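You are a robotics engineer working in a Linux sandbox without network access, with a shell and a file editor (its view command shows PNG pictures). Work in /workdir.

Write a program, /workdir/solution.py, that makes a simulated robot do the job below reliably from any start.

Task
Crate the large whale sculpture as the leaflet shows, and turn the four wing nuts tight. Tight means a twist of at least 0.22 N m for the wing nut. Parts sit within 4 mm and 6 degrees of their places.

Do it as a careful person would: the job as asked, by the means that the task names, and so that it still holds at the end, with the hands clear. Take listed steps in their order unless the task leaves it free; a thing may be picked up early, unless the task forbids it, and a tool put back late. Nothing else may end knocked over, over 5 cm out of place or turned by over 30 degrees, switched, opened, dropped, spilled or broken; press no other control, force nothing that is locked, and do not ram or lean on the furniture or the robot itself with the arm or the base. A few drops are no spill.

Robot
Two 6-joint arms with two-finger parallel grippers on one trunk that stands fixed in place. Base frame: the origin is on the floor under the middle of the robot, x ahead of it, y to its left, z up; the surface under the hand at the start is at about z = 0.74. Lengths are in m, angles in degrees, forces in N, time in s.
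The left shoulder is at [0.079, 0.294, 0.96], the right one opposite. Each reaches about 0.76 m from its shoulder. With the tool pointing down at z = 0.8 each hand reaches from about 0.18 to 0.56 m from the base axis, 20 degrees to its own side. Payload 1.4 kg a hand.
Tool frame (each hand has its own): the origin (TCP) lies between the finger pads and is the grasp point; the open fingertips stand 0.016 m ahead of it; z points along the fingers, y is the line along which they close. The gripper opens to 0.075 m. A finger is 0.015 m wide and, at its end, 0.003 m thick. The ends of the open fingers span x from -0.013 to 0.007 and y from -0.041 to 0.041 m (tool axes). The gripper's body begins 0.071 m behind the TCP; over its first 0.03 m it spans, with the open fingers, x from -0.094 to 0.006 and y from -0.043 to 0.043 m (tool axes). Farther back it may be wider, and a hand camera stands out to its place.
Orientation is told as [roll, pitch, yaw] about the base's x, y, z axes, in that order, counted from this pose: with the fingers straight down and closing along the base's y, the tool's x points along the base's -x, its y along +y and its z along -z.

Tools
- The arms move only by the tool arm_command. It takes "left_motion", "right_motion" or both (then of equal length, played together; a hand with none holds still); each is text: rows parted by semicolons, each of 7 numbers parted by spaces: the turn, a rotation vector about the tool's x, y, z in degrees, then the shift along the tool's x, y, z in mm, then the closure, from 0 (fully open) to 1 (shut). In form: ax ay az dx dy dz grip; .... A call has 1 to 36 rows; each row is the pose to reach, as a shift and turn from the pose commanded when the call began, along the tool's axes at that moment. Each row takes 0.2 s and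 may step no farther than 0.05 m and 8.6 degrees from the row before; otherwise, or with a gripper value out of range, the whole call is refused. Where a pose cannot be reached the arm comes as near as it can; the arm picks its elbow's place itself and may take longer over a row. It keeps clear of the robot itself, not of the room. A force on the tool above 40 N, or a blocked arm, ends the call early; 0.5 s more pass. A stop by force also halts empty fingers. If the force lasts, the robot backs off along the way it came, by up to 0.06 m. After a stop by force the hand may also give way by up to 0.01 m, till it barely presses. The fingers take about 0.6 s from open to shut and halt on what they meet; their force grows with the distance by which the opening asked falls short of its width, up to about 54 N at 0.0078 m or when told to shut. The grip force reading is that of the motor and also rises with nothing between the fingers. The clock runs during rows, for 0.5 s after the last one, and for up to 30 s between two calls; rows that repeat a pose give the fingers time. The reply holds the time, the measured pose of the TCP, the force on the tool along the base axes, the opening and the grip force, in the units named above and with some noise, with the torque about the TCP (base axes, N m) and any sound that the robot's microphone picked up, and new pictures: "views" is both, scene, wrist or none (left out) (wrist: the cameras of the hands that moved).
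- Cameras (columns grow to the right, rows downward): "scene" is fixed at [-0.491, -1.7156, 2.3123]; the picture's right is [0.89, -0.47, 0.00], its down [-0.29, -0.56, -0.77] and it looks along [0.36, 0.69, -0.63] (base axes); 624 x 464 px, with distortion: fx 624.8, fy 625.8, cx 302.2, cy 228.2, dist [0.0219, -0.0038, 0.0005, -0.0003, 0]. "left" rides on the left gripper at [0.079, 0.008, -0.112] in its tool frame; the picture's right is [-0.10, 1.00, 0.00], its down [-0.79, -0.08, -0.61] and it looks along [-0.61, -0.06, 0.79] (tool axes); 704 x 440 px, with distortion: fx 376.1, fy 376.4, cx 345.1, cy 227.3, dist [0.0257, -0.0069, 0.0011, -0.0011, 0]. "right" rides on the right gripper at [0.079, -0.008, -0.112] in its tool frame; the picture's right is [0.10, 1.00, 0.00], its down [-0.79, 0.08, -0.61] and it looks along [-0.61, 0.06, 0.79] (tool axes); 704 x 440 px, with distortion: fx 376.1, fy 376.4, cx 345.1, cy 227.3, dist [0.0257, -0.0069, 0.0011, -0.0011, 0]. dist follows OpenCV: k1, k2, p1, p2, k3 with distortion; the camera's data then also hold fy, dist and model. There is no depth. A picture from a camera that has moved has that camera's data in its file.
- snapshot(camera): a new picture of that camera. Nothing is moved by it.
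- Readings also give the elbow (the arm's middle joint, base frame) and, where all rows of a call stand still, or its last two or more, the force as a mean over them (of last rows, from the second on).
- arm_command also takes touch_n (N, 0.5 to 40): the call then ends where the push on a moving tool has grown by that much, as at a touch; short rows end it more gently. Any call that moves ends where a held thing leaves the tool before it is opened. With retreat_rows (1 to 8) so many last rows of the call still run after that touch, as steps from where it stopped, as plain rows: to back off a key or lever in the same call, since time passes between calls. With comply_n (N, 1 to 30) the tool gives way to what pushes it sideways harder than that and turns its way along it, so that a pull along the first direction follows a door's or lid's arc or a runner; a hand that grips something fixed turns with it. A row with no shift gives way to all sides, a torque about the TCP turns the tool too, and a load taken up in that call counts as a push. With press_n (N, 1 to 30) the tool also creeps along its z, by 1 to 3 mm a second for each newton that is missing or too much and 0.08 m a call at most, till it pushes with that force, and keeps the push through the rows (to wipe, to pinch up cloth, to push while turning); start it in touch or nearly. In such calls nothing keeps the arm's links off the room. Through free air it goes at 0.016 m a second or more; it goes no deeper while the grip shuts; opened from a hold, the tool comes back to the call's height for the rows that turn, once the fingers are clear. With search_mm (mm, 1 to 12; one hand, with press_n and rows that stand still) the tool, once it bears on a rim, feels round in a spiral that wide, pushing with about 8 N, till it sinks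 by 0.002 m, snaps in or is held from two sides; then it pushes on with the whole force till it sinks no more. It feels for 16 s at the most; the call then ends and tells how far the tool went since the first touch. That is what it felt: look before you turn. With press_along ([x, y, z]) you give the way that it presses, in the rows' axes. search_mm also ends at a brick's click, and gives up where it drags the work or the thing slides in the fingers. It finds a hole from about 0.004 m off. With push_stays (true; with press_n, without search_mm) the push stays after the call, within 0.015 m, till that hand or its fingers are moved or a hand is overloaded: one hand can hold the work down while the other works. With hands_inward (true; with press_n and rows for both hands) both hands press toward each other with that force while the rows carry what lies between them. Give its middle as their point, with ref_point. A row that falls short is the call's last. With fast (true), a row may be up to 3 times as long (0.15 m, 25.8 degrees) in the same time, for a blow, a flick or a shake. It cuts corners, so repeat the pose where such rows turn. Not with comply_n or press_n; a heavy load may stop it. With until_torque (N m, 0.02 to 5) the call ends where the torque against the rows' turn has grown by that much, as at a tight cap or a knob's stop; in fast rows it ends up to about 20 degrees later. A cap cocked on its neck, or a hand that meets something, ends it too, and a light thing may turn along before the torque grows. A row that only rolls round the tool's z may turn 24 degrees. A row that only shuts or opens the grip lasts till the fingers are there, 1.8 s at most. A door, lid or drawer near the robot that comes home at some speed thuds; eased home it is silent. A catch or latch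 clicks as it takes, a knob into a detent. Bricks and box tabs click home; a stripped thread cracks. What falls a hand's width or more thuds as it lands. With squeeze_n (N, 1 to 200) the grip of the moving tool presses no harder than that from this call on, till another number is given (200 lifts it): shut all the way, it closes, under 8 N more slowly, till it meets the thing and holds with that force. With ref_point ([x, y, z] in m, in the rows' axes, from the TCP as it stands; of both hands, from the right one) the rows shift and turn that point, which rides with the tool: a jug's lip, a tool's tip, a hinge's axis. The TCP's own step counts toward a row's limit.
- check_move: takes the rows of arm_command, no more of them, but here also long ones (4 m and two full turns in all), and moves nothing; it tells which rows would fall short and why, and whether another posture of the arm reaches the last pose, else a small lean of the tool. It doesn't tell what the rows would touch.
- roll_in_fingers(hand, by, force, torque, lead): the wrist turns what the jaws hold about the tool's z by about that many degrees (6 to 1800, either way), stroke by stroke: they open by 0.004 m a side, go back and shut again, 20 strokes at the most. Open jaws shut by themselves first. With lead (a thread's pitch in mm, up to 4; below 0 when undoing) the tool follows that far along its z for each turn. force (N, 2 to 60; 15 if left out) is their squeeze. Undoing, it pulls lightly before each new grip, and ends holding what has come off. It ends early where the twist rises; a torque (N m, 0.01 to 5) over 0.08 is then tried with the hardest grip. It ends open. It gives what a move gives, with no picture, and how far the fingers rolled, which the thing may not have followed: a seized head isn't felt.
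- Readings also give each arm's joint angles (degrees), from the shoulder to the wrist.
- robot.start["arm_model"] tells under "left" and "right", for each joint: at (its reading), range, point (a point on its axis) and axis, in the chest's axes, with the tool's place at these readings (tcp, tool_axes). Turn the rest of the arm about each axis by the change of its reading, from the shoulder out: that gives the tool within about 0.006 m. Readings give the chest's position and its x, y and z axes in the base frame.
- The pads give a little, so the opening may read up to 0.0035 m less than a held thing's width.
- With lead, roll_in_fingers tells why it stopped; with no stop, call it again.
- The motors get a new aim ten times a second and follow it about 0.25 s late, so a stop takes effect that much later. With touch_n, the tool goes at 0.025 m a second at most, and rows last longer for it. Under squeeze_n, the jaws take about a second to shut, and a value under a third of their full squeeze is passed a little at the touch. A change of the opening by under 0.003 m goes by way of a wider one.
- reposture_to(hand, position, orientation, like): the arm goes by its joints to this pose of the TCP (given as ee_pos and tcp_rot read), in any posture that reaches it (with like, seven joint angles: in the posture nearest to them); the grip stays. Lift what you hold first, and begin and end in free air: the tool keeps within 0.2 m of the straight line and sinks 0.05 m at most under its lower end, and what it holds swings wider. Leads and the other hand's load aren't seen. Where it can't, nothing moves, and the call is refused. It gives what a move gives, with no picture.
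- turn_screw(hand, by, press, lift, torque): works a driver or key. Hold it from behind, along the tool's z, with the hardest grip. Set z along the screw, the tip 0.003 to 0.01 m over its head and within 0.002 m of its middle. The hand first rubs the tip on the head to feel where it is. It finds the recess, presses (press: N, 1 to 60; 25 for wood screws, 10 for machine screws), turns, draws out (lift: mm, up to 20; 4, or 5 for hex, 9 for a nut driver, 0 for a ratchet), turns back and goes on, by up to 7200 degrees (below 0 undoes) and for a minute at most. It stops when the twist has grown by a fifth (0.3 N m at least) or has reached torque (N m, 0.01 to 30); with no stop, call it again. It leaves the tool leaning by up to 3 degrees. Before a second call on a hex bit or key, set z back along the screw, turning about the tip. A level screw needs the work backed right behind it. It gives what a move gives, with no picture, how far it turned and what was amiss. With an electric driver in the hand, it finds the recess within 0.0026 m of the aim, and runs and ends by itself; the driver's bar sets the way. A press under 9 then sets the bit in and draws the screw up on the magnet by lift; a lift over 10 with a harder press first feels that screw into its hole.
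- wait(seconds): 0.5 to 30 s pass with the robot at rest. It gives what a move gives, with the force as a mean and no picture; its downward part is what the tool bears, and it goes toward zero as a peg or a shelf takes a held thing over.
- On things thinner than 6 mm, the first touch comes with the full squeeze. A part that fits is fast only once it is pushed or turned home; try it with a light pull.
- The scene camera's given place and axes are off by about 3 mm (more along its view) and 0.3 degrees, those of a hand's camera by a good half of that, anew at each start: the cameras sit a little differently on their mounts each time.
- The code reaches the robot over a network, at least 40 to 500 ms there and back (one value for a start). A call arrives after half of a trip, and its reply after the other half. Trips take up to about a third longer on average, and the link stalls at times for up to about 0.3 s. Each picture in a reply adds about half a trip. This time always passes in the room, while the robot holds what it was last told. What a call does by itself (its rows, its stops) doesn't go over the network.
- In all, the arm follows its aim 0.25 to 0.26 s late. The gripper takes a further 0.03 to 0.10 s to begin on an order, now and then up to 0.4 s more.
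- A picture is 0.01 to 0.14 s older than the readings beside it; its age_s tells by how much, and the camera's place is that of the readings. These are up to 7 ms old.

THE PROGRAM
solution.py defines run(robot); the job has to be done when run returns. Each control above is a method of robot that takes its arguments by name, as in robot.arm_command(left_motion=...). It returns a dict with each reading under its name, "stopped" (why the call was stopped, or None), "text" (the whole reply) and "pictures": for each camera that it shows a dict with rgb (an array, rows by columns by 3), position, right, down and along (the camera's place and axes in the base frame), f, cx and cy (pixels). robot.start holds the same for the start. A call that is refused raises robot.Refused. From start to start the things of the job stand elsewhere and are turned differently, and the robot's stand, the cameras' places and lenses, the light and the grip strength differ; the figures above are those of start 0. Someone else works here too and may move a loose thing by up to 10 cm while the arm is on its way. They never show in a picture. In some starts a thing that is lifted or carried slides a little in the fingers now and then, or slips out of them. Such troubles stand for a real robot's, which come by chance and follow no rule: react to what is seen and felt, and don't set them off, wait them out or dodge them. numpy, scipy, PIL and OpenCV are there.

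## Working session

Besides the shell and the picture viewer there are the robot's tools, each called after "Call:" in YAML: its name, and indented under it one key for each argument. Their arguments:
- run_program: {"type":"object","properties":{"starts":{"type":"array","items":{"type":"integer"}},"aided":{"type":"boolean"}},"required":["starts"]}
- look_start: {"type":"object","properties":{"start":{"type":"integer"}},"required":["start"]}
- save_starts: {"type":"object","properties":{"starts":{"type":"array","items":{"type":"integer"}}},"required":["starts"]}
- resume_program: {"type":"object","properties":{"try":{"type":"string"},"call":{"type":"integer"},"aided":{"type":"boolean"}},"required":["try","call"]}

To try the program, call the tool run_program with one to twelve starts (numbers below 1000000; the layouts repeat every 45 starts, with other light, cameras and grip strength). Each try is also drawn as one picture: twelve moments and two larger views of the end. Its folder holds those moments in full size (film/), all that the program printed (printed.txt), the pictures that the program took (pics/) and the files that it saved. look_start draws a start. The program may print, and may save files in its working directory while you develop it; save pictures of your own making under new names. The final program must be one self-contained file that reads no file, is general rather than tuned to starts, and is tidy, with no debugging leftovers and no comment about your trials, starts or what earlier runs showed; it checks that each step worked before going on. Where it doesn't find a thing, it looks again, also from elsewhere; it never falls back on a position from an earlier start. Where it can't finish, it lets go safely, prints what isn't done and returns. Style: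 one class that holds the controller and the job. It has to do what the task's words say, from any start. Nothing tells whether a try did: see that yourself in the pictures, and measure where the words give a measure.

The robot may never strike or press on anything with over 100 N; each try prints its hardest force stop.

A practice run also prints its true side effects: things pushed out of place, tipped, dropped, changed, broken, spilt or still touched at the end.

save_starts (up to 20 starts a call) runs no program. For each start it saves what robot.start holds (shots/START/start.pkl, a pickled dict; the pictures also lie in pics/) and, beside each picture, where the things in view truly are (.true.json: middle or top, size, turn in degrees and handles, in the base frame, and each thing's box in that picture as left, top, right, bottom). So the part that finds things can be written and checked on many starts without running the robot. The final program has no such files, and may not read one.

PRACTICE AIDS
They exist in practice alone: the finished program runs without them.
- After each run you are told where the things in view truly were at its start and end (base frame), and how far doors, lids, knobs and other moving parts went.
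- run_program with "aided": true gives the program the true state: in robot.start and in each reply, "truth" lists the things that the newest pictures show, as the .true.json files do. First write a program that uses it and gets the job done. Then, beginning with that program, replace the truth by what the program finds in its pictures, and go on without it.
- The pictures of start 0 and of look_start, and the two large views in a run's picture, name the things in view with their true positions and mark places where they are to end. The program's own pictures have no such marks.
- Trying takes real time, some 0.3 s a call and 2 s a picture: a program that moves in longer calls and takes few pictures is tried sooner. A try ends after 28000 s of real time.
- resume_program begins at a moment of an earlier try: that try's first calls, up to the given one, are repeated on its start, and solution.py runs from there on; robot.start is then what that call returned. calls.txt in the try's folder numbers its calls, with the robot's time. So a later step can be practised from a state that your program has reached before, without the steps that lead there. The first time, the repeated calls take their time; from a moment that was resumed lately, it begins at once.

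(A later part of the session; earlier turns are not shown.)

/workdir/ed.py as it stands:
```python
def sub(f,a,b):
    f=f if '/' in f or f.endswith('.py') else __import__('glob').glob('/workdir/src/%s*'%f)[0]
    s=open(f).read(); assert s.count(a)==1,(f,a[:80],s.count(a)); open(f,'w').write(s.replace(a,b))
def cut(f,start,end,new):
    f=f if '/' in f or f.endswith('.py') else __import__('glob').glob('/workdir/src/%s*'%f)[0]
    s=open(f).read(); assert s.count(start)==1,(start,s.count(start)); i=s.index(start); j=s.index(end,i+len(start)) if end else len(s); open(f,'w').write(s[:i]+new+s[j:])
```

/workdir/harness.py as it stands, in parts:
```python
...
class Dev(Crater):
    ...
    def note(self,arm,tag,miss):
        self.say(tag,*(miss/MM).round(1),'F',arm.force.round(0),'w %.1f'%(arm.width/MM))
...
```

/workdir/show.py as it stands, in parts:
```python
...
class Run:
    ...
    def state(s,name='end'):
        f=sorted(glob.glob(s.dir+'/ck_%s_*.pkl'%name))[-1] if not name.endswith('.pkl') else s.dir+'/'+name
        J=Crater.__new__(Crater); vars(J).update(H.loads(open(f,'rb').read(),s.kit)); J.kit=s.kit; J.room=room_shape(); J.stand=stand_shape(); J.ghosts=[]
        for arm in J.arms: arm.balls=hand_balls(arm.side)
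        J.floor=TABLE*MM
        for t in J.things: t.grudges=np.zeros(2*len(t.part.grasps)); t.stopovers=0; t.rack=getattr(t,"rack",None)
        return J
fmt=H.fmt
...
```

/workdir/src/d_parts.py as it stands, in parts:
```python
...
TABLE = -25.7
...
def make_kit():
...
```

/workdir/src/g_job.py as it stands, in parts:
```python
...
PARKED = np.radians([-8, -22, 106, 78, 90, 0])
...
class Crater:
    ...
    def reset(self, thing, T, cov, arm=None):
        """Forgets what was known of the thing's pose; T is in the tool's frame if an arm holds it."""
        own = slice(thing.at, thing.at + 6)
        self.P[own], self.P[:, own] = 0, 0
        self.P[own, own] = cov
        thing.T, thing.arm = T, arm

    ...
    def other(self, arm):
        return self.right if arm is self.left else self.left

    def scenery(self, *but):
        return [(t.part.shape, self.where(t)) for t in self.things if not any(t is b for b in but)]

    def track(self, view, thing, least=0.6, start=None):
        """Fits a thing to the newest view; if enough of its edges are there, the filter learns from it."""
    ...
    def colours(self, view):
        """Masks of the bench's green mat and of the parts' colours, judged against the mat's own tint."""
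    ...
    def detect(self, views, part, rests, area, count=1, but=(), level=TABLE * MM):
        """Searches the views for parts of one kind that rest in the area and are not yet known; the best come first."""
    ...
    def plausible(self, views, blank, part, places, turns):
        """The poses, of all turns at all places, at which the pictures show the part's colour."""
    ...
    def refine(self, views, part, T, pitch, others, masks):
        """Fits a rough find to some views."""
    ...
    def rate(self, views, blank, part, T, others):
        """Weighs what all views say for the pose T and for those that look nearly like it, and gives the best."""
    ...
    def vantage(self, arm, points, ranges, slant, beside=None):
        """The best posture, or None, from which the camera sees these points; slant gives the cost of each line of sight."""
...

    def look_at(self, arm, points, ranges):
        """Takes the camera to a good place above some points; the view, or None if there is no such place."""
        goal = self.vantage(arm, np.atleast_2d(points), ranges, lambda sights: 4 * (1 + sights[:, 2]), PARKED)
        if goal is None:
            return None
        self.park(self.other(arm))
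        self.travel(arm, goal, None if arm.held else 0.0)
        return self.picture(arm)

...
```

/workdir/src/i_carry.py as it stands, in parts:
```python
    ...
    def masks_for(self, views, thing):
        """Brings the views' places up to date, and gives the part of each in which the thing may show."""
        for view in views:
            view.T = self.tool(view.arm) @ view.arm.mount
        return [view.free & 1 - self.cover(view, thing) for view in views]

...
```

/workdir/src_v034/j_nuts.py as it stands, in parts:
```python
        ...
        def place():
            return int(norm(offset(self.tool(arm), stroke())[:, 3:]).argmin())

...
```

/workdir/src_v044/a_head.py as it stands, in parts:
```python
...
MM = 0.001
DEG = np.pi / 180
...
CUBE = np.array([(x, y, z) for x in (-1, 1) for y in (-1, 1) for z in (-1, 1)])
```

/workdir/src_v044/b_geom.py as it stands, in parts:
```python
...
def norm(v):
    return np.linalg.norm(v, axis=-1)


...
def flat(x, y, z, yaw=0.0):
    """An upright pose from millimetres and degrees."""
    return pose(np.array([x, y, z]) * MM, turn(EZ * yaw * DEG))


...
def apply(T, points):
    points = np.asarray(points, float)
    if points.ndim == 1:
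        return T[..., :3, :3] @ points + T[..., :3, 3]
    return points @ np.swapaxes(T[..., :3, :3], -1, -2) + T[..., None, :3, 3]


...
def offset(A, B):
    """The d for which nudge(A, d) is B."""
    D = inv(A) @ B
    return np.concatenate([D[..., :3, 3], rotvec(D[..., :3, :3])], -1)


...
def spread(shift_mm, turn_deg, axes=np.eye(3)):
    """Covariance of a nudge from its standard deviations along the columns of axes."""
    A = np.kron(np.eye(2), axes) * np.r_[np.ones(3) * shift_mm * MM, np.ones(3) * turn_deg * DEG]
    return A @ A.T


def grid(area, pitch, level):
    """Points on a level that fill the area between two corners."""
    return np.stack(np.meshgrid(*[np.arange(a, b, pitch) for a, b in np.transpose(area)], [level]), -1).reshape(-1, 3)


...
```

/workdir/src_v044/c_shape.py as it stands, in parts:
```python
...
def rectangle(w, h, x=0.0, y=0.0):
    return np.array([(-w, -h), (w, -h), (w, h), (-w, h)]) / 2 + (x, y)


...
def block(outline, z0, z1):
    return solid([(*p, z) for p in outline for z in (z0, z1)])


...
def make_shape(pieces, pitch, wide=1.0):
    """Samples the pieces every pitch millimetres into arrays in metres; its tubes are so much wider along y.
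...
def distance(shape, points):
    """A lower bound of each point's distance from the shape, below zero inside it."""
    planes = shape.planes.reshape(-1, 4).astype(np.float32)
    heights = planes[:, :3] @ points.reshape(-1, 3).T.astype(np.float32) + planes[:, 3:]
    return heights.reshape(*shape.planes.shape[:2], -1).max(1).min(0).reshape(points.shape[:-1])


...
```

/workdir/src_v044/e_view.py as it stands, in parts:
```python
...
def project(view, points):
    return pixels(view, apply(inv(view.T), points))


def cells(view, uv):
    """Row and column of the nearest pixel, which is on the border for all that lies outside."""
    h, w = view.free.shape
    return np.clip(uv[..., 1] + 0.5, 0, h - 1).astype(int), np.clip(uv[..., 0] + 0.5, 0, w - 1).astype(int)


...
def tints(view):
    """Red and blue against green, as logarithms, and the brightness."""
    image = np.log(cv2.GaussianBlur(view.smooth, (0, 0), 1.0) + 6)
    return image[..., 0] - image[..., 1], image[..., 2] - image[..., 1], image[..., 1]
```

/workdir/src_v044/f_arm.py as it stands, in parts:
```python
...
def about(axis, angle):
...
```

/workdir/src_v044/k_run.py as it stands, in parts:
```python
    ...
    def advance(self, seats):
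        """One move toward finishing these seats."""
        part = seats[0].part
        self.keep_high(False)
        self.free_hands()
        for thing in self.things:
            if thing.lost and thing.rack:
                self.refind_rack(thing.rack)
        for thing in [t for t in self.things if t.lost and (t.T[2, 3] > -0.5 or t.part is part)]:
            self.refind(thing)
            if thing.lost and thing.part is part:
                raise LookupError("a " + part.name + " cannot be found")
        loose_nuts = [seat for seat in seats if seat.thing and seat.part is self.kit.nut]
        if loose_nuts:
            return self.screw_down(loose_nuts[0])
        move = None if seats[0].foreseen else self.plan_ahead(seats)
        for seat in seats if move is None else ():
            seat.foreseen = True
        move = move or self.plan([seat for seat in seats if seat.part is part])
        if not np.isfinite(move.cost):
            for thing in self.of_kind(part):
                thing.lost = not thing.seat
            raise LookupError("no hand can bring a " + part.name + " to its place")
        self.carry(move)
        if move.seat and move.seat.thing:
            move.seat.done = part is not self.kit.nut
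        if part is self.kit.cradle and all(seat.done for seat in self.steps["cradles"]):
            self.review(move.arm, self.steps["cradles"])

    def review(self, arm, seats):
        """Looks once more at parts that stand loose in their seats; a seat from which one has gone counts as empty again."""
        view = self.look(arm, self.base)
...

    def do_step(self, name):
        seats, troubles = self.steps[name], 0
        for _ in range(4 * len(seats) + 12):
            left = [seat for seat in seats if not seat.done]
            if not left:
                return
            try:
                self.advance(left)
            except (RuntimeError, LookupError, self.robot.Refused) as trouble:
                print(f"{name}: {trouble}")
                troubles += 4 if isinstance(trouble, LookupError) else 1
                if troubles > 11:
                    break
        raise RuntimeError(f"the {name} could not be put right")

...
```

```bash
cd /workdir && python - <<'E'
from ed import *
sub('g_','''    def look_at(self, arm, points, ranges):
        """Takes the camera to a good place above some points; the view, or None if there is no such place."""
        goal = self.vantage(arm, np.atleast_2d(points), ranges, lambda sights: 4 * (1 + sights[:, 2]), PARKED)''','''    def look_at(self, arm, points, ranges, slant=lambda sights: 4 * (1 + sights[:, 2])):
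        """Takes the camera to a good place above some points; the view, or None if there is no such place."""
        goal = self.vantage(arm, np.atleast_2d(points), ranges, slant, PARKED)''')
sub('k_','''            self.review(move.arm, self.steps["cradles"])
''','''            self.review(move.arm, self.steps["cradles"])
        if part is self.kit.post and all(seat.done for seat in self.steps["posts"]):
            self.review_grooves(move.arm, self.steps["posts"])
''')
sub('k_','''    def do_step(self, name):''','''    def review_grooves(self, first, seats):
        """Looks at each post from across a corner; one whose grooves face the wrong way counts as not yet seated."""
        def slant(sights):
            return 4 * (np.abs(sights[:, 0]) - np.abs(sights[:, 1])) ** 2 + 4 * (sights[:, 2] + 0.7) ** 2

        views = []
        for seat in seats:
            thing, shape = seat.thing, seat.part.shape
            for arm in (None, first, self.other(first)):
                view = arm and self.look_at(arm, apply(seat.T, shape.middle + shape.half * CUBE), (0.25, 0.3, 0.36), slant)
                if view:
                    self.track(view, self.base)
                    self.masks_for([view], thing)
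                    views.append(view)
                fit = self.rate(views, [view.free for view in views], seat.part, thing.T, self.scenery(thing))
                self.note(first, "grooves %.2f %.0f %.0f" % (fit.share, fit.merit, fit.lead), offset(thing.T, fit.T)[3:] * MM / DEG)
                turned = norm(offset(thing.T, fit.T)[3:]) > 45 * DEG
                if fit.lead > 12 and not turned:
                    break
            if turned and fit.lead > 12:
                self.reset(thing, fit.T, spread(0.7, 1.0))
                thing.seat, seat.thing, seat.done = None, None, False

    def do_step(self, name):''')
E
sed -n 25,110p harness.py; cat build.py | head -40; ls runs/044_start229 | grep -v ck_; grep -n "nut" runs/044_start229/trace.txt | head -40 | cut -c1-170; grep -n "def picture" -A22 src/g_job.py
```

```text
    else: s+='*'
    return s+':%.1f'%p.cost
WALL=78*60
SKIP=('survey','robot','kit','room','stand','log','shots','last_view','out','t0')
class Dev(Crater):
    def __init__(self,robot,resume=None):
        self.log=[];self.shots=[];self.last_view=None;self.n=0;self.clock=0;self.out=open('trace.txt','a');self.t0=time.time()
        if resume is None: Crater.__init__(self,robot); return
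        self.robot,self.kit,self.room,self.stand=robot,make_kit(),room_shape(),stand_shape()
        vars(self).update(loads(open(resume,'rb').read(),self.kit))
        for arm in self.arms: arm.lookouts=lookouts(arm.side); arm.balls=hand_balls(arm.side)
        new=make_steps(self.kit); self.ghosts=[]; self.floor=TABLE*MM
        for t in self.things: t.grudges=np.zeros(2*len(t.part.grasps)); t.stopovers=0; t.rack=getattr(t,"rack",None)
        for name,seats in self.steps.items():
            for a,b in zip(seats,new[name]): vars(a).update(vars(b),thing=a.thing,done=getattr(a,'done',bool(a.thing)))
        print('resumed',resume,self.clock,robot.start['clock'])
    def say(self,*a,show=False):
        s='[%d %.0f] '%(self.n,self.clock)+' '.join(str(x) for x in a); self.out.write(s+'\n'); self.out.flush()
        if show: print(s)
    def flush_view(self):
        v=self.last_view
        if v is not None:
            self.shots.append(dict(n=v.n,arm=v.arm.name,T=self.tool(v.arm)@v.arm.mount,mount=v.arm.mount,q=v.q,width=v.arm.width,prior=v.prior,T0=v.T0,tag=getattr(v,'tag',''),
                things=[(t.part,self.where(t)) for t in self.things],free=np.packbits(v.free)[::1].tobytes() if False else cv2.imencode('.png',v.free)[1]))
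            self.last_view=None
    def call(self,control,**a):
        self.flush_view()
        if time.time()-self.t0>WALL: raise ValueError('wall limit')
        r=Crater.call(self,control,**a); self.n+=1; self.clock=r['clock']
        self.log.append((self.n,control,a,{k:v for k,v in r.items() if k!='pictures'},[self.tool(x) for x in self.arms],[x.aim for x in self.arms]))
        if r.get('stopped'): self.say('STOPPED',control,r['stopped'])
        if 'out of reach' in r['text']: self.say('SHORT',[l for l in r['text'].split('\n') if 'out of reach' in l])
        if 'sound' in r['text'].lower(): self.say('SOUND',[l for l in r['text'].split('\n') if 'sound' in l.lower()])
        return r
    def picture(self,arm):
        v=Crater.picture(self,arm); v.n=self.n; v.prior=[self.where(t) for t in self.things]; v.T0=v.T; v.q=arm.q; self.last_view=v; return v
    def track(self,view,thing,*a,**k):
        T0=inv(self.tool(view.arm))@self.where(thing); f=Crater.track(self,view,thing,*a,**k)
        if f.seen: self.say('  track',view.arm.name,thing.part.name,'ok' if f.found else 'NO','share %.2f seen %.0f sur %.0f'%(f.share,f.seen,getattr(f,'surprise',0)),offset(T0,inv(self.tool(view.arm))@self.where(thing))/U6)
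        return f
    def detect(self,views,part,*a,**k):
        t=time.process_time(); F=Crater.detect(self,views,part,*a,**k)
        self.say('detect',part.name,'%.1fs'%(time.process_time()-t),*['\n      %s share %.2f merit %.0f lead %.0f'%(fmt(f.T),f.share,f.merit,f.lead) for f in F]); return F
    def note(self,arm,tag,miss):
        self.say(tag,*(miss/MM).round(1),'F',arm.force.round(0),'w %.1f'%(arm.width/MM))
    def settle(self,arm,goal,within,*a,**k):
        n=self.n; m=Crater.settle(self,arm,goal,within,*a,**k); self.say('settle %.2f in %d'%(m/MM,self.n-n)); return m
    def carry(self,m):
        self.say('MOVE',m.thing.part.name,fmt(m.thing.T),describe(m),'pinch',m.thing.part.pinches[m.grasp]/MM,'to',fmt(m.seat.T if m.seat else m.spot))
        Crater.carry(self,m)
    def advance(self,seats):
        try: Crater.advance(self,seats)
        except Exception as e: self.say('TROUBLE',repr(e),traceback.extract_tb(e.__traceback__)[-2].name); raise
        finally: self.checkpoint(seats[0].part.name[:4])
    def survey(self):
        Crater.survey(self); self.checkpoint('survey')
    def search(self,views,thing,*a,**k):
        T0=self.where(thing); r=Crater.search(self,views,thing,*a,**k); self.say('  search',thing.part.name,r,offset(T0,self.where(thing))/U6); return r
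    def plan_stroke(self,nut):
        arm,tools=Crater.plan_stroke(self,nut); self.say('STROKE',arm.name,fmt(nut.T),5*len(tools)-5,'tilt %.0f'%np.degrees(np.arccos(-tools[0][2,2]))); return arm,tools
    def claim(self,arm,thing,k):
        Crater.claim(self,arm,thing,k); self.say('grip w %.1f'%(arm.width/MM))
    def checkpoint(self,name):
        self.flush_view()
        open('ck_%s_%d.pkl'%(name,self.n),'wb').write(dumps({k:v for k,v in vars(self).items() if k not in SKIP},self.kit)); self.save()
    def save(self):
        self.flush_view()
        open('log.pkl','wb').write(dumps((self.log,self.shots),self.kit))
def guarded(J,f):
    try: f()
    except Exception as e:
        J.say(traceback.format_exc()); print(traceback.format_exc()[-300:])
    J.checkpoint('end'); J.say('end cpu %.0f wall %.0f'%(time.process_time(),time.time()-J.t0),show=True)
import sys,glob
src=''.join(open(f).read() for f in sorted(glob.glob('/workdir/src/*.py')))
mode=sys.argv[1]
if mode=='dev':
    h=open('/workdir/harness.py').read(); h=h[h.index('cv2.setNumThreads'):]
    src=src[:src.index('def run(robot):')]+'import pickle,time,io,traceback\n'+h+'\ndef run(robot):\n    J=Dev(robot); guarded(J,J.do_job)\n'
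elif mode=='noscrew':
    h=open('/workdir/harness.py').read(); h=h[h.index('cv2.setNumThreads'):]
    src=src[:src.index('def run(robot):')]+'import pickle,time,io,traceback\n'+h+'''
class NoScrew(Dev):
    def screw_down(self,seat):
        arm,_=self.plan_stroke(seat.thing); self.say('SEE',self.see_nut(self.last_arm,seat.thing),fmt(seat.thing.T)); seat.done=True
    def start_thread(self,arm,*a):
        self.last_arm=None; Dev.start_thread(self,arm,*a); self.last_arm=arm
def run(robot):
    J=NoScrew(robot); guarded(J,J.do_job)
'''
elif mode=='survey':
    h=open('/workdir/harness.py').read(); h=h[h.index('cv2.setNumThreads'):]
    src=src[:src.index('def run(robot):')]+'import pickle,time,io,traceback\n'+h+'\ndef run(robot):\n    J=Dev(robot); guarded(J,J.survey); print([t.part.name for t in J.things if t.lost])\n'
elif mode=='final':
    import re
    src=src.replace('''    def note(self, *arguments):
        pass

''','')
    src=re.sub(r'^ *self\.note\(.*\n','',src,flags=re.M)
elif mode=='resume':
    src='''import sys
sys.path.insert(0,'/workdir')
from harness import *
def run(robot):
    J=Dev(robot,resume='/workdir/runs/%s')
    def job():
        %s
    guarded(J,job)
'''%(sys.argv[2],sys.argv[3] if len(sys.argv)>3 else 'J.survey=lambda:None; J.do_job()')
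open('/workdir/solution.py','w').write(src)
calls.txt
film
film.png
log.pkl
pics
printed.txt
solution.py
trace.txt
26:[28 69] detect nut 1.9s 
35:[30 90]   track right nut ok share 0.90 seen 57 sur 0 [-0.02 -0.17  0.   -0.06 -0.02 -0.2 ]
184:[158 372]   track right nut ok share 0.90 seen 68 sur 0 [-0.92  0.2   0.01 -0.06 -0.02 -0.06]
277:[225 519]   track right nut ok share 0.84 seen 58 sur 1 [-0.13  0.45  0.02 -0.02 -0.01 -0.57]
543:[378 910] MOVE nut (207.3 -3.7 -25.6|-0.1 0.0 122.0) r50s58R*:16.8 pinch [14.5  0.  13.5] to (-155.0 5.0 -25.7|0.0 0.0 75.0)
546:[381 924]   track right nut ok share 0.88 seen 84 sur 5 [-1.53  2.02 -0.85 -0.08 -0.   -0.5 ]
548:[383 929]   track right nut ok share 0.88 seen 99 sur 0 [ 0.31 -0.11 -0.29 -0.15  0.1   0.22]
551:[390 942] TROUBLE RuntimeError('the fingers did not get hold of the nut') carry
554:[395 956] detect nut 0.0s
555:[395 956] detect nut 0.0s
556:[395 956] detect nut 0.1s
557:[395 956] detect nut 0.0s
562:[403 974] detect nut 0.2s
563:[403 974] detect nut 0.0s
564:[403 974] detect nut 0.0s
565:[403 974] detect nut 6.3s
566:[403 974] detect nut 0.1s
567:[403 974] detect nut 0.1s
568:[403 974] detect nut 1.5s
569:[403 974] detect nut 1.6s
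574:[412 1006] detect nut 0.3s
575:[412 1006] detect nut 0.1s
576:[412 1006] detect nut 0.1s
577:[412 1006] detect nut 10.3s
578:[412 1006] detect nut 0.3s
579:[412 1006] detect nut 0.2s
580:[412 1006] detect nut 2.7s
581:[412 1006] detect nut 2.6s
585:[423 1049] detect nut 1.8s
586:[423 1049] detect nut 0.1s
587:[423 1049] detect nut 0.1s
588:[423 1049] detect nut 0.1s
589:[423 1049] detect nut 2.3s
590:[423 1049] detect nut 18.7s
591:[423 1049] detect nut 1.3s
592:[423 1049] detect nut 0.4s
593:[423 1049] detect nut 0.2s
594:[423 1049] detect nut 8.5s
595:[423 1049] detect nut 12.0s
596:[423 1049] detect nut 14.2s
182:    def picture(self, arm):
183-        """A new view from the arm's camera, with the robot's own parts masked."""
184-        for _ in range(4):
185-            before = np.array([a.q for a in self.arms])
186-            reply = self.call("arm_command", views="wrist", **{arm.name + "_motion": f"0 0 0 0 0 0 {arm.grip:.3f}"})
187-            if np.abs([a.q for a in self.arms] - before).max() < 0.2 * DEG:
188-                break
189-        view = make_view(reply["pictures"][arm.name])
190-        view.arm = arm
191-        view.T = self.tool(arm) @ arm.mount
192-        bodies = [apply(self.tool(arm), corners) for corners in finger_bodies(arm.width)]
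193-        view.free &= 1 - silhouette(view, bodies, 5)
194-        other = self.other(arm)
195-        middles, radii = self.balls(other, other.q, other.width)
196-        view.free &= 1 - silhouette(view, middles[:, None] + radii[:, None, None] * CUBE * 0.85, 6)
197-        rows, columns = np.indices(view.free.shape)
198-        rays = np.dstack([(np.dstack([columns, rows]) - view.c) / view.f, np.ones(rows.shape)]) @ view.T[:3, :3].T
199-        view.free &= ~self.under_platform(arm, view.T[:3, 3], rays)
200-        return view
201-
202-    def under_platform(self, arm, eyes, rays):
203-        """Which downward rays meet the robot's own platform, which stands out over the bench."""
204-        x, _, z = apply(self.root(arm), PLATFORM_EDGE)
```

```bash
cd /workdir && tail -30 runs/044_start229/printed.txt | cut -c1-220; sed -n 543,566p runs/044_start229/trace.txt | cut -c1-160; python show.py 044_start229 381-404 3 0.75; sed -n 180,205p src/d_parts.py; grep -n "def leaning" -A18 src/*.py
```

```text
upper slats: the fingers did not get hold of the nut
wing nuts: a nut cannot be found
wing nuts: a nut cannot be found
wing nuts: a nut cannot be found
Giving up: the wing nuts could not be put right
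Not done: wing nuts
[703 2131] end cpu 879 wall 3825
[378 910] MOVE nut (207.3 -3.7 -25.6|-0.1 0.0 122.0) r50s58R*:16.8 pinch [14.5  0.  13.5] to (-155.0 5.0 -25.7|0.0 0.0 75.0)
[381 924]   track right base ok share 0.98 seen 52 sur 1 [ 0.65  0.16  0.53  0.04 -0.15  0.06]
[381 924]   track right post ok share 0.65 seen 16 sur 1 [ 0.24 -0.42  0.25 -0.2   0.05 -0.04]
[381 924]   track right nut ok share 0.88 seen 84 sur 5 [-1.53  2.02 -0.85 -0.08 -0.   -0.5 ]
[383 929]   track right base ok share 0.92 seen 67 sur 1 [ 0.44  0.15  0.63  0.05 -0.13  0.03]
[383 929]   track right nut ok share 0.88 seen 99 sur 0 [ 0.31 -0.11 -0.29 -0.15  0.1   0.22]
[383 929] settle 1.51 in 0
[386 935] settle 0.79 in 2
[390 942] TROUBLE RuntimeError('the fingers did not get hold of the nut') carry
[393 952]   track right base ok share 0.77 seen 40 sur 2 [ 0.61 -0.77  0.22 -0.08 -0.13  0.08]
[395 956]   track right base ok share 0.81 seen 58 sur 1 [ 0.66 -0.16  0.27 -0.01 -0.09 -0.01]
[395 956] detect nut 0.0s
[395 956] detect nut 0.0s
[395 956] detect nut 0.1s
[395 956] detect nut 0.0s
[397 959]   track right base ok share 0.88 seen 35 sur 1 [-0.35  0.62  0.35  0.05 -0.02  0.11]
[399 965]   track right base ok share 0.80 seen 119 sur 8 [ 2.36 -1.68  0.37 -0.13 -0.19 -0.26]
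[401 971]   track right base ok share 0.83 seen 53 sur 3 [ 1.01  1.18  0.22  0.13 -0.12 -0.06]
[403 974]   track right base ok share 0.84 seen 59 sur 2 [ 0.31 -0.24 -0.49 -0.06 -0.01 -0.01]
[403 974] detect nut 0.2s
[403 974] detect nut 0.0s
[403 974] detect nut 0.0s
[403 974] detect nut 6.3s
[403 974] detect nut 0.1s
    for name, length, along in (("long", 220, (0, 25, -25, 50, -50, 70, -70)), ("short", 110, (0, 14, -14, 28, -28))):
        setattr(kit, name, make_part(
            name + " slat", make_shape(slat_pieces(length), 3.0), "wood", twins=[EZ, EX, EY], lying=[(90, 0, 0)],
            weight=length / 500, snug=(0.7, 0.7, 0.6, 1.5, 0.4, 0.4),
            holds=[*[hold((x, 0, z), EY, 8, (x / 40) ** 2, 6) for x in along for z in (30, 14)],
                   *[hold((x, 0, 22), EZ, 35, 1, 13, True) for x in along[:5]]]))
        kit.racks[name] = [make_part(name + " rack", rack_shape(length, places), "wood", deck=16.5)
                           for places in (rack_places(), ())]
    kit.lid = make_part(
        "lid", lid_shape(), "wood", twins=[EZ], weight=2.0, skews=[EY * 6, EY * 12], snug=(0.7, 0.7, 0.6, 0.3, 0.3, 0.4),
        deck=LID_TOP - POST_TOP,
        holds=[hold((0, y, z), EX, 21, abs(y) / 10 + (z - 23) / 6) for y in (0, 12, -12) for z in (23, 26)])
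    kit.nut = make_part(
        "nut", nut_shape(), "grey", twins=[EZ], snug=(0.6, 0.6, 1, 2, 2, 10),
        lying=[(90, 0, 0), (90, 15, 0), (90, -15, 0), (122, 0, 0)],
        skews=[EZ * 15, EZ * 30, EZ * 45, *[(roll, 0, yaw) for roll in (15, 30, 42) for yaw in (0, 20, -20, 40, -40)]],
        holds=[hold((0, 0, 6), EY, 16, 0, 11.5, skew=(0, 0, 45)), hold((0, 0, 6), EY, 16, 0.7, 12.7, across=3.2, skew=(0, 0, 45)),
               hold((0, 0, 13), EX, 35.6, 1.5, 9, skew=(0, 0, 15), span=10),
               *[hold((14.5 * s, 0, 13.5), EY, 3.6, 2, 12, True, skew=(42, 0, 40), span=5) for s in (1, -1)],
               *[hold((13 * s, 0, 12), (-0.75 * s, 0, 0.66), 11, 6, 13, True, skew=(0, 0, 20), span=0) for s in (1, -1)]])
    return kit


def make_steps(kit):
    """The leaflet's steps, each a list of seats. rise: how far above its seat a part meets the crate;
    releases: from how far above its seat, and at what lean, the part may be left to slide home."""
src/d_parts.py:121:def leaning(part):
src/d_parts.py-122-    """Poses in which a part may rest that has come down on something else."""
src/d_parts.py-123-    step = np.clip(14 * MM / norm(part.shape.half), 7 * DEG, 12 * DEG)
src/d_parts.py-124-    return [grounded(part.shape, turn(unit([*axis, 0]) * k * step) @ rest[:3, :3])
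src/d_parts.py-125-            for rest in part.rests[:3] for k in (1, 2, 3) for axis in circle(1, n=2 + 4 * k)]
src/d_parts.py-126-
src/d_parts.py-127-
src/d_parts.py-128-def hold(point, axis, width, cost, depth=5.0, rough=False, across=None, skew=(90, 90, 90), span=45):
src/d_parts.py-129-    """A way to pinch a part: the point lies between the pads, depth ahead of the TCP and across it along the tool's x,
src/d_parts.py-130-    and the fingers close along axis. They may come to it askew by so many degrees about the part's axes, and then open
src/d_parts.py-131-    wider by span for each radian. A rough hold will do for fetching the part but not for fitting it."""
src/d_parts.py-132-    return Record(point=np.array(point, float), axis=unit(axis), width=width, cost=cost, rough=rough, skew=np.radians(skew),
src/d_parts.py-133-                  span=span, pad=np.array([depth / 4 - 4 if across is None else across, 0, depth]))
src/d_parts.py-134-
src/d_parts.py-135-
src/d_parts.py-136-def make_part(name, shape, colour, holds=(), twins=(), lying=(), period=180, guises=(0,), skews=(), weight=0.0,
src/d_parts.py-137-              snug=(0.7, 0.7, 0.6, 1.2, 1.2, 1.2), deck=None):
src/d_parts.py-138-    """twins: axes of half turns that leave it the same; lying: turns that bring it to its other ways of resting;
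src/d_parts.py-139-    guises: yaws at which it looks much the same; skews: turns that the closing fingers may give it;
```

View /workdir/tmp/a.png

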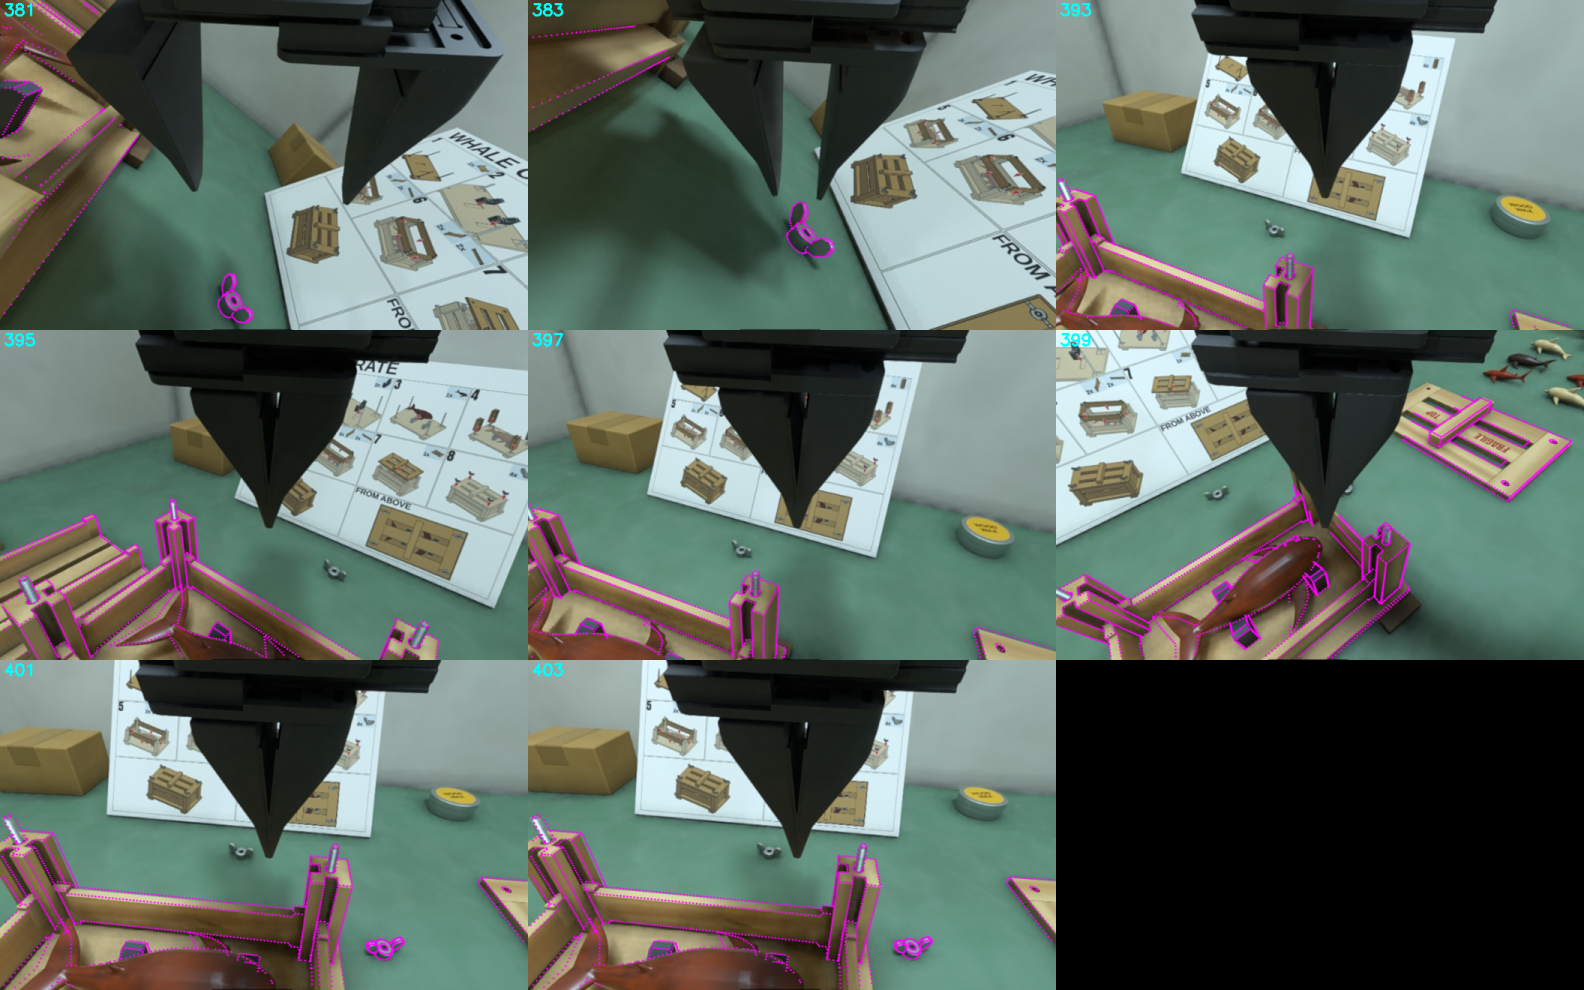

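```bash
cd /workdir && cat > tmp/n.py <<'E'
import sys; sys.path.insert(0,'/workdir')
from show import *
kit=make_kit(); R=Run('044_start229',kit); J=R.state('end')
print('bench',J.bench)
V=[R.view(n) for n in (393,395,397,399,401)]
for t,(pt,T) in zip(J.things,V[2].sh['things']): t.T=T
for v in V: v.arm=[a for a in J.arms if a.name==v.sh['arm']][0]
# triangulate
px=[(1274-1056,229),(334,570-330),(742-528,549-330),(1216-1056,494-330),(241,851-660)]
for v,p in zip(V,px):
    p=np.array(p)/.75; d=v.T[:3,:3]@np.r_[(p-v.c)/v.f,1]; o=v.T[:3,3]; P=o+d*((TABLE+6)*MM-o[2])/d[2]; print(P/MM, distance(J.room,P[None])/MM, v.free[int(p[1]),int(p[0])])
area=P[:2]+[[-.03],[.03]]
print([ (fmt(f.T),f.share,f.merit) for f in J.detect(V,kit.nut,kit.nut.rests[:1],area)])
J.room=make_shape(block(rectangle(10,10,2000),0,10),10.)
print([ (fmt(f.T),f.share,f.merit) for f in J.detect(V,kit.nut,kit.nut.rests[:1],area)])
E
timeout 100 python tmp/n.py; grep -n "def room_shape" -A16 src/d_parts.py; grep -n "self.bench" src/*.py | cut -c1-190; grep -n "def colours" -A28 src/g_job.py; grep -n "def inspect" -A42 src/g_job.py
```

```text
bench [[-0.22 -0.6 ]
 [ 0.27  0.58]]
[917.68  -5.11 -19.7 ] [397.68] 0
[580.29 635.63 -19.7 ] [-35.63] 0
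[749.21 -66.23 -19.7 ] [258.34] 0
[  -0.04 -260.49  -19.7 ] [223.18] 1
[371.68 -78.18 -19.7 ] [-6.] 0
[]
[]
234:def room_shape():
235-    """What stands round the work: the wall on the left and the leaflet with the box beside it."""
236-    leaflet = solid([(x, y, z) for y in (-260, 270) for x, z in ((252, TABLE), (397, 235), (480, TABLE))])
237-    return make_shape(leaflet + block(rectangle(1500, 100, 0, 650), -300, 900)
238-                      + block(rectangle(200, 340, 420, 430), TABLE, 90), 10.0)
239-
240-
241-PLATFORM_EDGE = np.array([0.163, 0, 0.878])
242-PLATE_POINTS = np.array([(x, y, 0) for x in (-70, -25, 25, 70) for y in (-125, -80, -25, 45, 90, 125)]) * MM
src/g_job.py:752:        points = grid(self.bench, 4 * MM, (TABLE + 3) * MM)
src/g_job.py:785:            self.bench = np.percentile(fine[bare, :2], (0.3, 99.7), 0)
src/g_job.py:790:            inside = (np.clip(points[:, :2], *self.bench) == points[:, :2]).all(1)
src/g_job.py:812:                missing, area = count - len(self.of_kind(part)), self.bench + [[-0.015], [0.015]]
src/h_plan.py:121:        places = grid(np.array([(self.bench[0, 0] + 0.04, -0.42), (0.2, 0.46)]), 25 * MM, TABLE * MM)
src/h_plan.py:127:                              points[..., 0] - self.bench[0, 0] - 10 * MM).min(1)
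src/k_run.py:17:        points, part = grid(self.bench, 15 * MM, (TABLE + 2) * MM), thing.part
src/k_run.py:26:            area = np.clip(was[:2] + [[-reach], [reach]], *self.bench + [[-0.015], [0.015]])
271:    def colours(self, view):
272-        """Masks of the bench's green mat and of the parts' colours, judged against the mat's own tint."""
273-        if not hasattr(view, "masks"):
274-            red, blue, light = tints(view)
275-            green = (red < -0.04) & (blue < 0.06) & (light > 3.6) & (view.free > 0)
276-            if green.sum() > 20000 or view.arm.mat is None:
277-                view.arm.mat = [np.median(image[green]) for image in (red, blue, light)]
278-            red, blue, light = red - view.arm.mat[0], blue - view.arm.mat[1], light - view.arm.mat[2]
279-            masks = dict(mat=(red < 0.09) & (blue < 0.1) & (light > -1.0) & (light < 0.5),
280-                         wood=(red > 0.14) & (blue < 0.1) & (red < 0.95), red=red > 0.62,
281-                         grey=(red > 0.08) & (red < 0.5) & (blue > -0.08 + 0.2 * red))
282-            view.masks = {name: mask.astype(np.uint8) & view.free for name, mask in masks.items()}
283-            view.masks["mat"] = cv2.erode(view.masks["mat"], np.ones((5, 5), np.uint8))
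284-        return view.masks
285-
286-    def detect(self, views, part, rests, area, count=1, but=(), level=TABLE * MM):
287-        """Searches the views for parts of one kind that rest in the area and are not yet known; the best come first."""
288-        shape, others = part.shape, self.scenery(*but)
289-        pitch = float(np.clip(norm(shape.half) / 12, 3.5 * MM, 7 * MM))
290-        bodies = [body for s, P in others for corners in s.corners if (body := apply(P, corners))[:, 2].max() > level + 2 * MM]
291-        blank = [view.free & 1 - silhouette(view, bodies, 1) for view in views]
292-        tries = []
293-        for rest in rests:
294-            reach = norm(apply(rest, np.vstack(shape.corners))[:, :2]).max()
295-            period = part.period if rest is part.rests[0] else 2 * np.pi
296-            yaws = np.arange(0, period, np.clip(1.5 * pitch / reach, 3 * DEG, 15 * DEG))
297-            tries.append(self.plausible(views, blank, part, grid(area, pitch, level), about(2, yaws) @ rest))
298-        tries = np.concatenate(tries)
299-        scores = np.zeros((len(views), len(tries)))
749:    def inspect(self, views, parts, near, reach):
750-        """Takes a close look at the likeliest place, within about reach of near, that is neither bare nor explained.
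751-        Adds the view to the others and gives the place."""
752-        points = grid(self.bench, 4 * MM, (TABLE + 3) * MM)
753-        bodies = [apply(T, corners) for shape, T in self.scenery() for corners in shape.corners]
754-        worth, coloured = 1.0 * (gaps_to([(self.room, pose()), *self.scenery()], points, 0.0, 8 * MM) > 5 * MM), False
755-        for view in views:
756-            at, masks, known = cells(view, project(view, points)), self.colours(view), silhouette(view, bodies, 3)
757-            shown = (view.free[at] > 0) & (known[at] == 0)
758-            coloured = coloured | shown & np.any([masks[part.colour][at] for part in parts], 0)
759-            worth *= (1 - masks["mat"][at]) * np.where(shown & (norm(points - view.T[:3, 3]) < 0.28), 0.15, 1)
760-            worth *= np.where(norm(points - getattr(view, "target", EZ)) < 0.03, 0.1, 1)
761-        image = (worth * (0.3 + coloured)).reshape(len(np.unique(points[:, 1])), -1)
762-        worth = (cv2.GaussianBlur(image, (0, 0), 1.8) - 0.7 * cv2.GaussianBlur(image, (0, 0), 9)).ravel()
763-        target = points[(worth * np.exp(-(norm(points[:, :2] - near[:2]) / reach) ** 2)).argmax()]
764-        for arm in self.arms if target[1] > 0.06 else self.arms[::-1]:
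765-            if view := self.look_at(arm, target + CUBE * (0.02, 0.02, 0), (0.21, 0.26, 0.32, 0.4)):
766-                self.track(view, self.base)
767-                view.T, view.target = self.tool(arm) @ arm.mount, target
768-                views.append(view)
769-                break
770-        return target
771-
772-    def survey(self):
773-        """Looks over the bench till all parts are found; those that are not count as lost."""
774-        kit, points = self.kit, grid(BENCH, 15 * MM, (TABLE + 2) * MM)
775-        wishes, views, missing = 1.0 * (distance(kit.base.shape, points) > 0), [], []
776-        self.keep_high(True)
777-        for arm in self.arms:
778-            self.first_sight(arm)
779-        for looks in (9, 1, 2, 2, 2, 2):
780-            views += [self.scan(points, wishes) for _ in range(looks)]
781-            for _ in range(2 if missing else 0):
782-                self.inspect(views, missing, np.zeros(3), 0.5)
783-            fine = grid(BENCH, 5 * MM, TABLE * MM)
784-            bare = np.any([self.colours(view)["mat"][cells(view, project(view, fine))] for view in views], 0)
785-            self.bench = np.percentile(fine[bare, :2], (0.3, 99.7), 0)
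786-            missing = self.identify(views)
787-            self.keep_high(any(part is not kit.nut for part in missing))
788-            if not missing:
789-                break
790-            inside = (np.clip(points[:, :2], *self.bench) == points[:, :2]).all(1)
791-            mat = np.any([self.colours(view)["mat"][cells(view, project(view, points))] for view in views], 0)
```

```bash
cd /workdir && sed -i 's#p=np.array(p)/.75;#p=np.array([703,439])-np.array(p)/.75;#' tmp/n.py && cat >> tmp/n.py <<'E'
part=kit.nut; shape=part.shape; others=J.scenery()
blank=[v.free for v in V]
for v in V:
    at=cells(v,project(v,P[None])); r,b,l=tints(v); x,y=project(v,P[None])[0].astype(int); m=J.colours(v)
    print('grey',m['grey'][y-12:y+12,x-14:x+14].sum(),'mat',m['mat'][y-12:y+12,x-14:x+14].sum(), v.arm.mat)
tr=J.plausible(V,blank,part,grid(area,3.5*MM,TABLE*MM),about(2,np.arange(0,np.pi,.26))@part.rests[0]); print(len(tr))
for yaw in range(0,180,30):
    T=flat(P[0]/MM,P[1]/MM,TABLE,yaw)
    T=J.refine(V[1:2],part,T,3.5*MM,others,blank[1:2]); f=J.rate(V,blank,part,T,others); print(fmt(f.T),f.share,f.merit)
E
timeout 100 python tmp/n.py
```

```text
bench [[-0.22 -0.6 ]
 [ 0.27  0.58]]
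[206.68 -23.9  -19.7 ] [42.52] 1
[208.21 -24.78 -19.7 ] [41.19] 1
[208.59 -24.12 -19.7 ] [40.85] 1
[207.11 -22.5  -19.7 ] [42.15] 1
[207.34 -23.92 -19.7 ] [41.95] 1
[]
[]
grey 0 mat 556 [np.float32(-0.35137582), np.float32(-0.116345644), np.float32(5.0165777)]
grey 0 mat 672 [np.float32(-0.35137582), np.float32(-0.116345644), np.float32(5.0165777)]
grey 193 mat 319 [np.float32(-0.35137582), np.float32(-0.116345644), np.float32(5.0165777)]
grey 211 mat 310 [np.float32(-0.35137582), np.float32(-0.116345644), np.float32(5.0165777)]
grey 253 mat 268 [np.float32(-0.35137582), np.float32(-0.116345644), np.float32(5.0165777)]
0
(204.8 -25.3 -26.0|-0.0 -0.0 6.6) 0.5873006693701791 -1.6509394495641634
(204.5 -25.2 -26.0|-0.1 0.0 55.7) 0.7157206859581688 22.940774247288577
(204.6 -24.9 -26.1|-0.1 0.1 74.3) 0.8616888510496065 53.871344424674255
(204.7 -25.0 -26.2|-0.1 -0.0 78.7) 0.8540714305021985 52.70443336028256
(204.8 -25.2 -26.2|-0.1 -0.0 111.7) 0.5444438883282812 -11.1716724335621
(204.7 -25.3 -26.1|-0.0 0.0 141.4) 0.5432180848234681 -10.79697189496212
```

```bash
cd /workdir && cat >> tmp/n.py <<'E'
ims=[]
for v in V:
    x,y=project(v,P[None])[0].astype(int); r,b,l=tints(v); m=J.colours(v); s=np.s_[y-25:y+25,x-30:x+30]
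    green=(r<-.04)&(b<.06)&(l>3.6)&(v.free>0); print(v.sh['arm'],x,y,green.sum(),[np.median(i[green]) for i in (r,b,l)], np.percentile(r[s],(5,50,90,97)))
    ims.append(np.vstack([v.rgb[s][...,::-1],np.dstack([m['grey'][s]*255,m['mat'][s]*255,0*m['mat'][s]])]))
cv2.imwrite('tmp/a.png',cv2.resize(np.hstack(ims),None,fx=4,fy=4,interpolation=cv2.INTER_NEAREST))
E
timeout 100 python tmp/n.py | tail -5; grep -n "def tints" -A10 src/e_view.py;  grep -n "def cells" -A8 src/e_view.py
```

```text
right 412 133 192689 [np.float32(-0.18963385), np.float32(-0.09437895), np.float32(5.041328)] [-0.39 -0.37 -0.31 -0.18]
right 258 118 167043 [np.float32(-0.122712135), np.float32(-0.049687386), np.float32(4.9200835)] [-0.4  -0.38 -0.28 -0.16]
right 418 146 188571 [np.float32(-0.32615662), np.float32(-0.11713791), np.float32(4.9831567)] [-0.39 -0.37 -0.31 -0.17]
right 488 221 150523 [np.float32(-0.3568697), np.float32(-0.11403847), np.float32(5.0149403)] [-0.4  -0.37 -0.3  -0.18]
right 381 184 158994 [np.float32(-0.35137582), np.float32(-0.116345644), np.float32(5.0165777)] [-0.39 -0.37 -0.22 -0.12]
171:def tints(view):
172-    """Red and blue against green, as logarithms, and the brightness."""
173-    image = np.log(cv2.GaussianBlur(view.smooth, (0, 0), 1.0) + 6)
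174-    return image[..., 0] - image[..., 1], image[..., 2] - image[..., 1], image[..., 1]
33:def cells(view, uv):
34-    """Row and column of the nearest pixel, which is on the border for all that lies outside."""
35-    h, w = view.free.shape
36-    return np.clip(uv[..., 1] + 0.5, 0, h - 1).astype(int), np.clip(uv[..., 0] + 0.5, 0, w - 1).astype(int)
37-
38-
39-def sample(image, uv):
40-    """The image's values between its pixels; uv has two leading axes."""
41-    return cv2.remap(image, uv.astype(np.float32), None, cv2.INTER_LINEAR)
```

View /workdir/tmp/a.png

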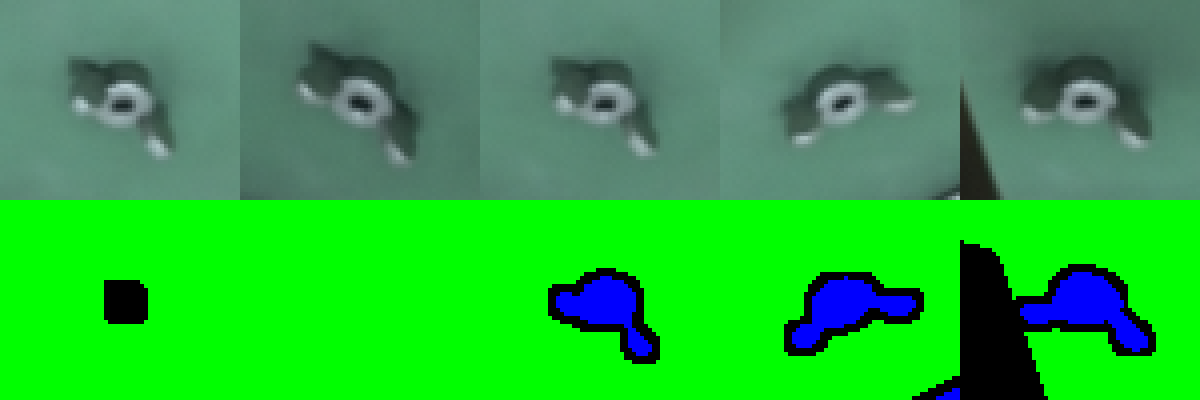

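```bash
cd /workdir && python - <<'E'
from ed import *
sub('g_','''            if green.sum() > 20000 or view.arm.mat is None:''','''            if green.any():
                green &= red < min(np.percentile(red[green], 10), view.arm.mat[0] if view.arm.mat else 0) + 0.15
            if green.sum() > 20000 or view.arm.mat is None:''')
E
cat > tmp/m.py <<'E'
import sys; sys.path.insert(0,'/workdir')
from show import *
kit=make_kit()
for n in range(225,237):
    R=Run('044_start%d'%n,kit); J=Crater.__new__(Crater); arms={a:Record(mat=None) for a in('left','right')}; out={'left':[], 'right':[]}
    for sh in R.shots[:14:2]+R.shots[14::40]:
        v=R.view(sh); v.arm=arms[sh['arm']]; J.colours(v); r,b,l=tints(v); g=(r<-.04)&(b<.06)&(l>3.6)&(v.free>0)
        out[sh['arm']].append((v.arm.mat[0],np.median(r[g]) if g.sum()>20000 else np.nan))
    print(n,*['%s new %.2f..%.2f old %.2f..%.2f'%(a,*np.nanmin(o,0)[:1],*np.nanmax(o,0)[:1],*np.nanmin(o,0)[1:],*np.nanmax(o,0)[1:]) for a,o in out.items()])
E
(timeout 60 python tmp/n.py | sed -n 7,8p) & timeout 50 python tmp/m.py; wait; python build.py resume 044_start225/ck_post_316.pkl "J.review_grooves(J.left,J.steps['posts']); J.do_step('posts')"; sed -n 314,318p runs/044_start225/calls.txt | cut -c1-100
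```

```text
[207.34 -23.92 -19.7 ] [41.95] 1
[('(204.3 -25.0 -25.9|-0.1 0.0 75.7)', np.float64(0.851297638774101), np.float64(51.966046966483034))]
225 left new -0.20..-0.16 old -0.20..-0.16 right new -0.20..-0.19 old -0.20..-0.19
226 left new -0.18..-0.16 old -0.18..-0.16 right new -0.18..-0.16 old -0.18..-0.16
227 left new -0.18..-0.15 old -0.18..-0.15 right new -0.21..-0.19 old -0.21..-0.19
228 left new -0.19..-0.16 old -0.19..-0.16 right new -0.26..-0.25 old -0.26..-0.25
229 left new -0.28..-0.25 old -0.28..-0.24 right new -0.38..-0.34 old -0.35..-0.11
230 left new -0.26..-0.21 old -0.26..-0.21 right new -0.21..-0.18 old -0.21..-0.18
231 left new -0.23..-0.20 old -0.23..-0.20 right new -0.23..-0.20 old -0.23..-0.20
232 left new -0.21..-0.18 old -0.21..-0.18 right new -0.25..-0.22 old -0.25..-0.22
233 left new -0.25..-0.23 old -0.25..-0.22 right new -0.25..-0.24 old -0.25..-0.23
234 left new -0.20..-0.17 old -0.20..-0.17 right new -0.22..-0.19 old -0.22..-0.19
235 left new -0.20..-0.18 old -0.20..-0.18 right new -0.16..-0.15 old -0.16..-0.15
236 left new -0.25..-0.23 old -0.25..-0.23 right new -0.23..-0.20 old -0.23..-0.20
314 673.1 s arm_command
315 674.0 s arm_command
316 674.9 s arm_command
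317 686.1 s arm_command
318 686.9 s arm_command
```

Call:
resume_program:
  try: "044_start225"
  call: 316

```text
start 225: the program ran to its end; ended at 782 s after 51 calls; force stops 0; side effects: none; picture: runs/045_start225/film.png
truly, at the start (base frame, m): foam cradle middle [0.523, 0.049, 0.758], turned -131.0 degrees; foam cradle middle [0.533, -0.057, 0.758], turned 141.0 degrees; large whale sculpture middle [0.522, 0.321, 0.761], turned 130.0 degrees; corner post middle [0.22, -0.189, 0.761], turned 0.0 degrees; corner post middle [0.259, -0.316, 0.787], turned -165.0 degrees; corner post middle [0.234, -0.094, 0.787], turned -15.0 degrees; corner post middle [0.497, -0.261, 0.787], turned 44.0 degrees; long slat middle [0.29, 0.24, 0.768], turned -3.0 degrees; long slat middle [0.288, 0.206, 0.768], turned -3.0 degrees; long slat middle [0.286, 0.173, 0.768], turned -3.0 degrees; long slat middle [0.285, 0.139, 0.768], turned -3.0 degrees; short slat middle [0.278, 0.417, 0.768], turned 22.0 degrees; short slat middle [0.291, 0.386, 0.768], turned 22.0 degrees; short slat middle [0.304, 0.354, 0.768], turned 22.0 degrees; short slat middle [0.316, 0.323, 0.768], turned 22.0 degrees; crate lid middle [0.367, -0.54, 0.756], turned 0.0 degrees
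truly, at the end (base frame, m): foam cradle middle [0.358, -0.04, 0.779], turned 0.0 degrees; foam cradle middle [0.359, -0.126, 0.779], turned 0.0 degrees; large whale sculpture middle [0.358, -0.061, 0.802], turned -90.0 degrees; corner post middle [0.421, 0.056, 0.808], turned -180.0 degrees; corner post middle [0.296, -0.18, 0.808], turned 0.0 degrees; corner post middle [0.295, 0.056, 0.808], turned -90.0 degrees; corner post middle [0.422, -0.18, 0.808], turned 90.0 degrees; long slat middle [0.29, 0.24, 0.768], turned -3.0 degrees; long slat middle [0.288, 0.206, 0.768], turned -3.0 degrees; long slat middle [0.286, 0.173, 0.768], turned -3.0 degrees; long slat middle [0.285, 0.139, 0.768], turned -3.0 degrees; short slat middle [0.278, 0.417, 0.768], turned 22.0 degrees; short slat middle [0.291, 0.386, 0.768], turned 22.0 degrees; short slat middle [0.304, 0.354, 0.768], turned 22.0 degrees; short slat middle [0.316, 0.323, 0.768], turned 22.0 degrees; crate lid middle [0.367, -0.54, 0.756], turned 0.0 degrees
resumed /workdir/runs/044_start225/ck_post_316.pkl 674.9 674.9
[367 781] end cpu 9 wall 143
```

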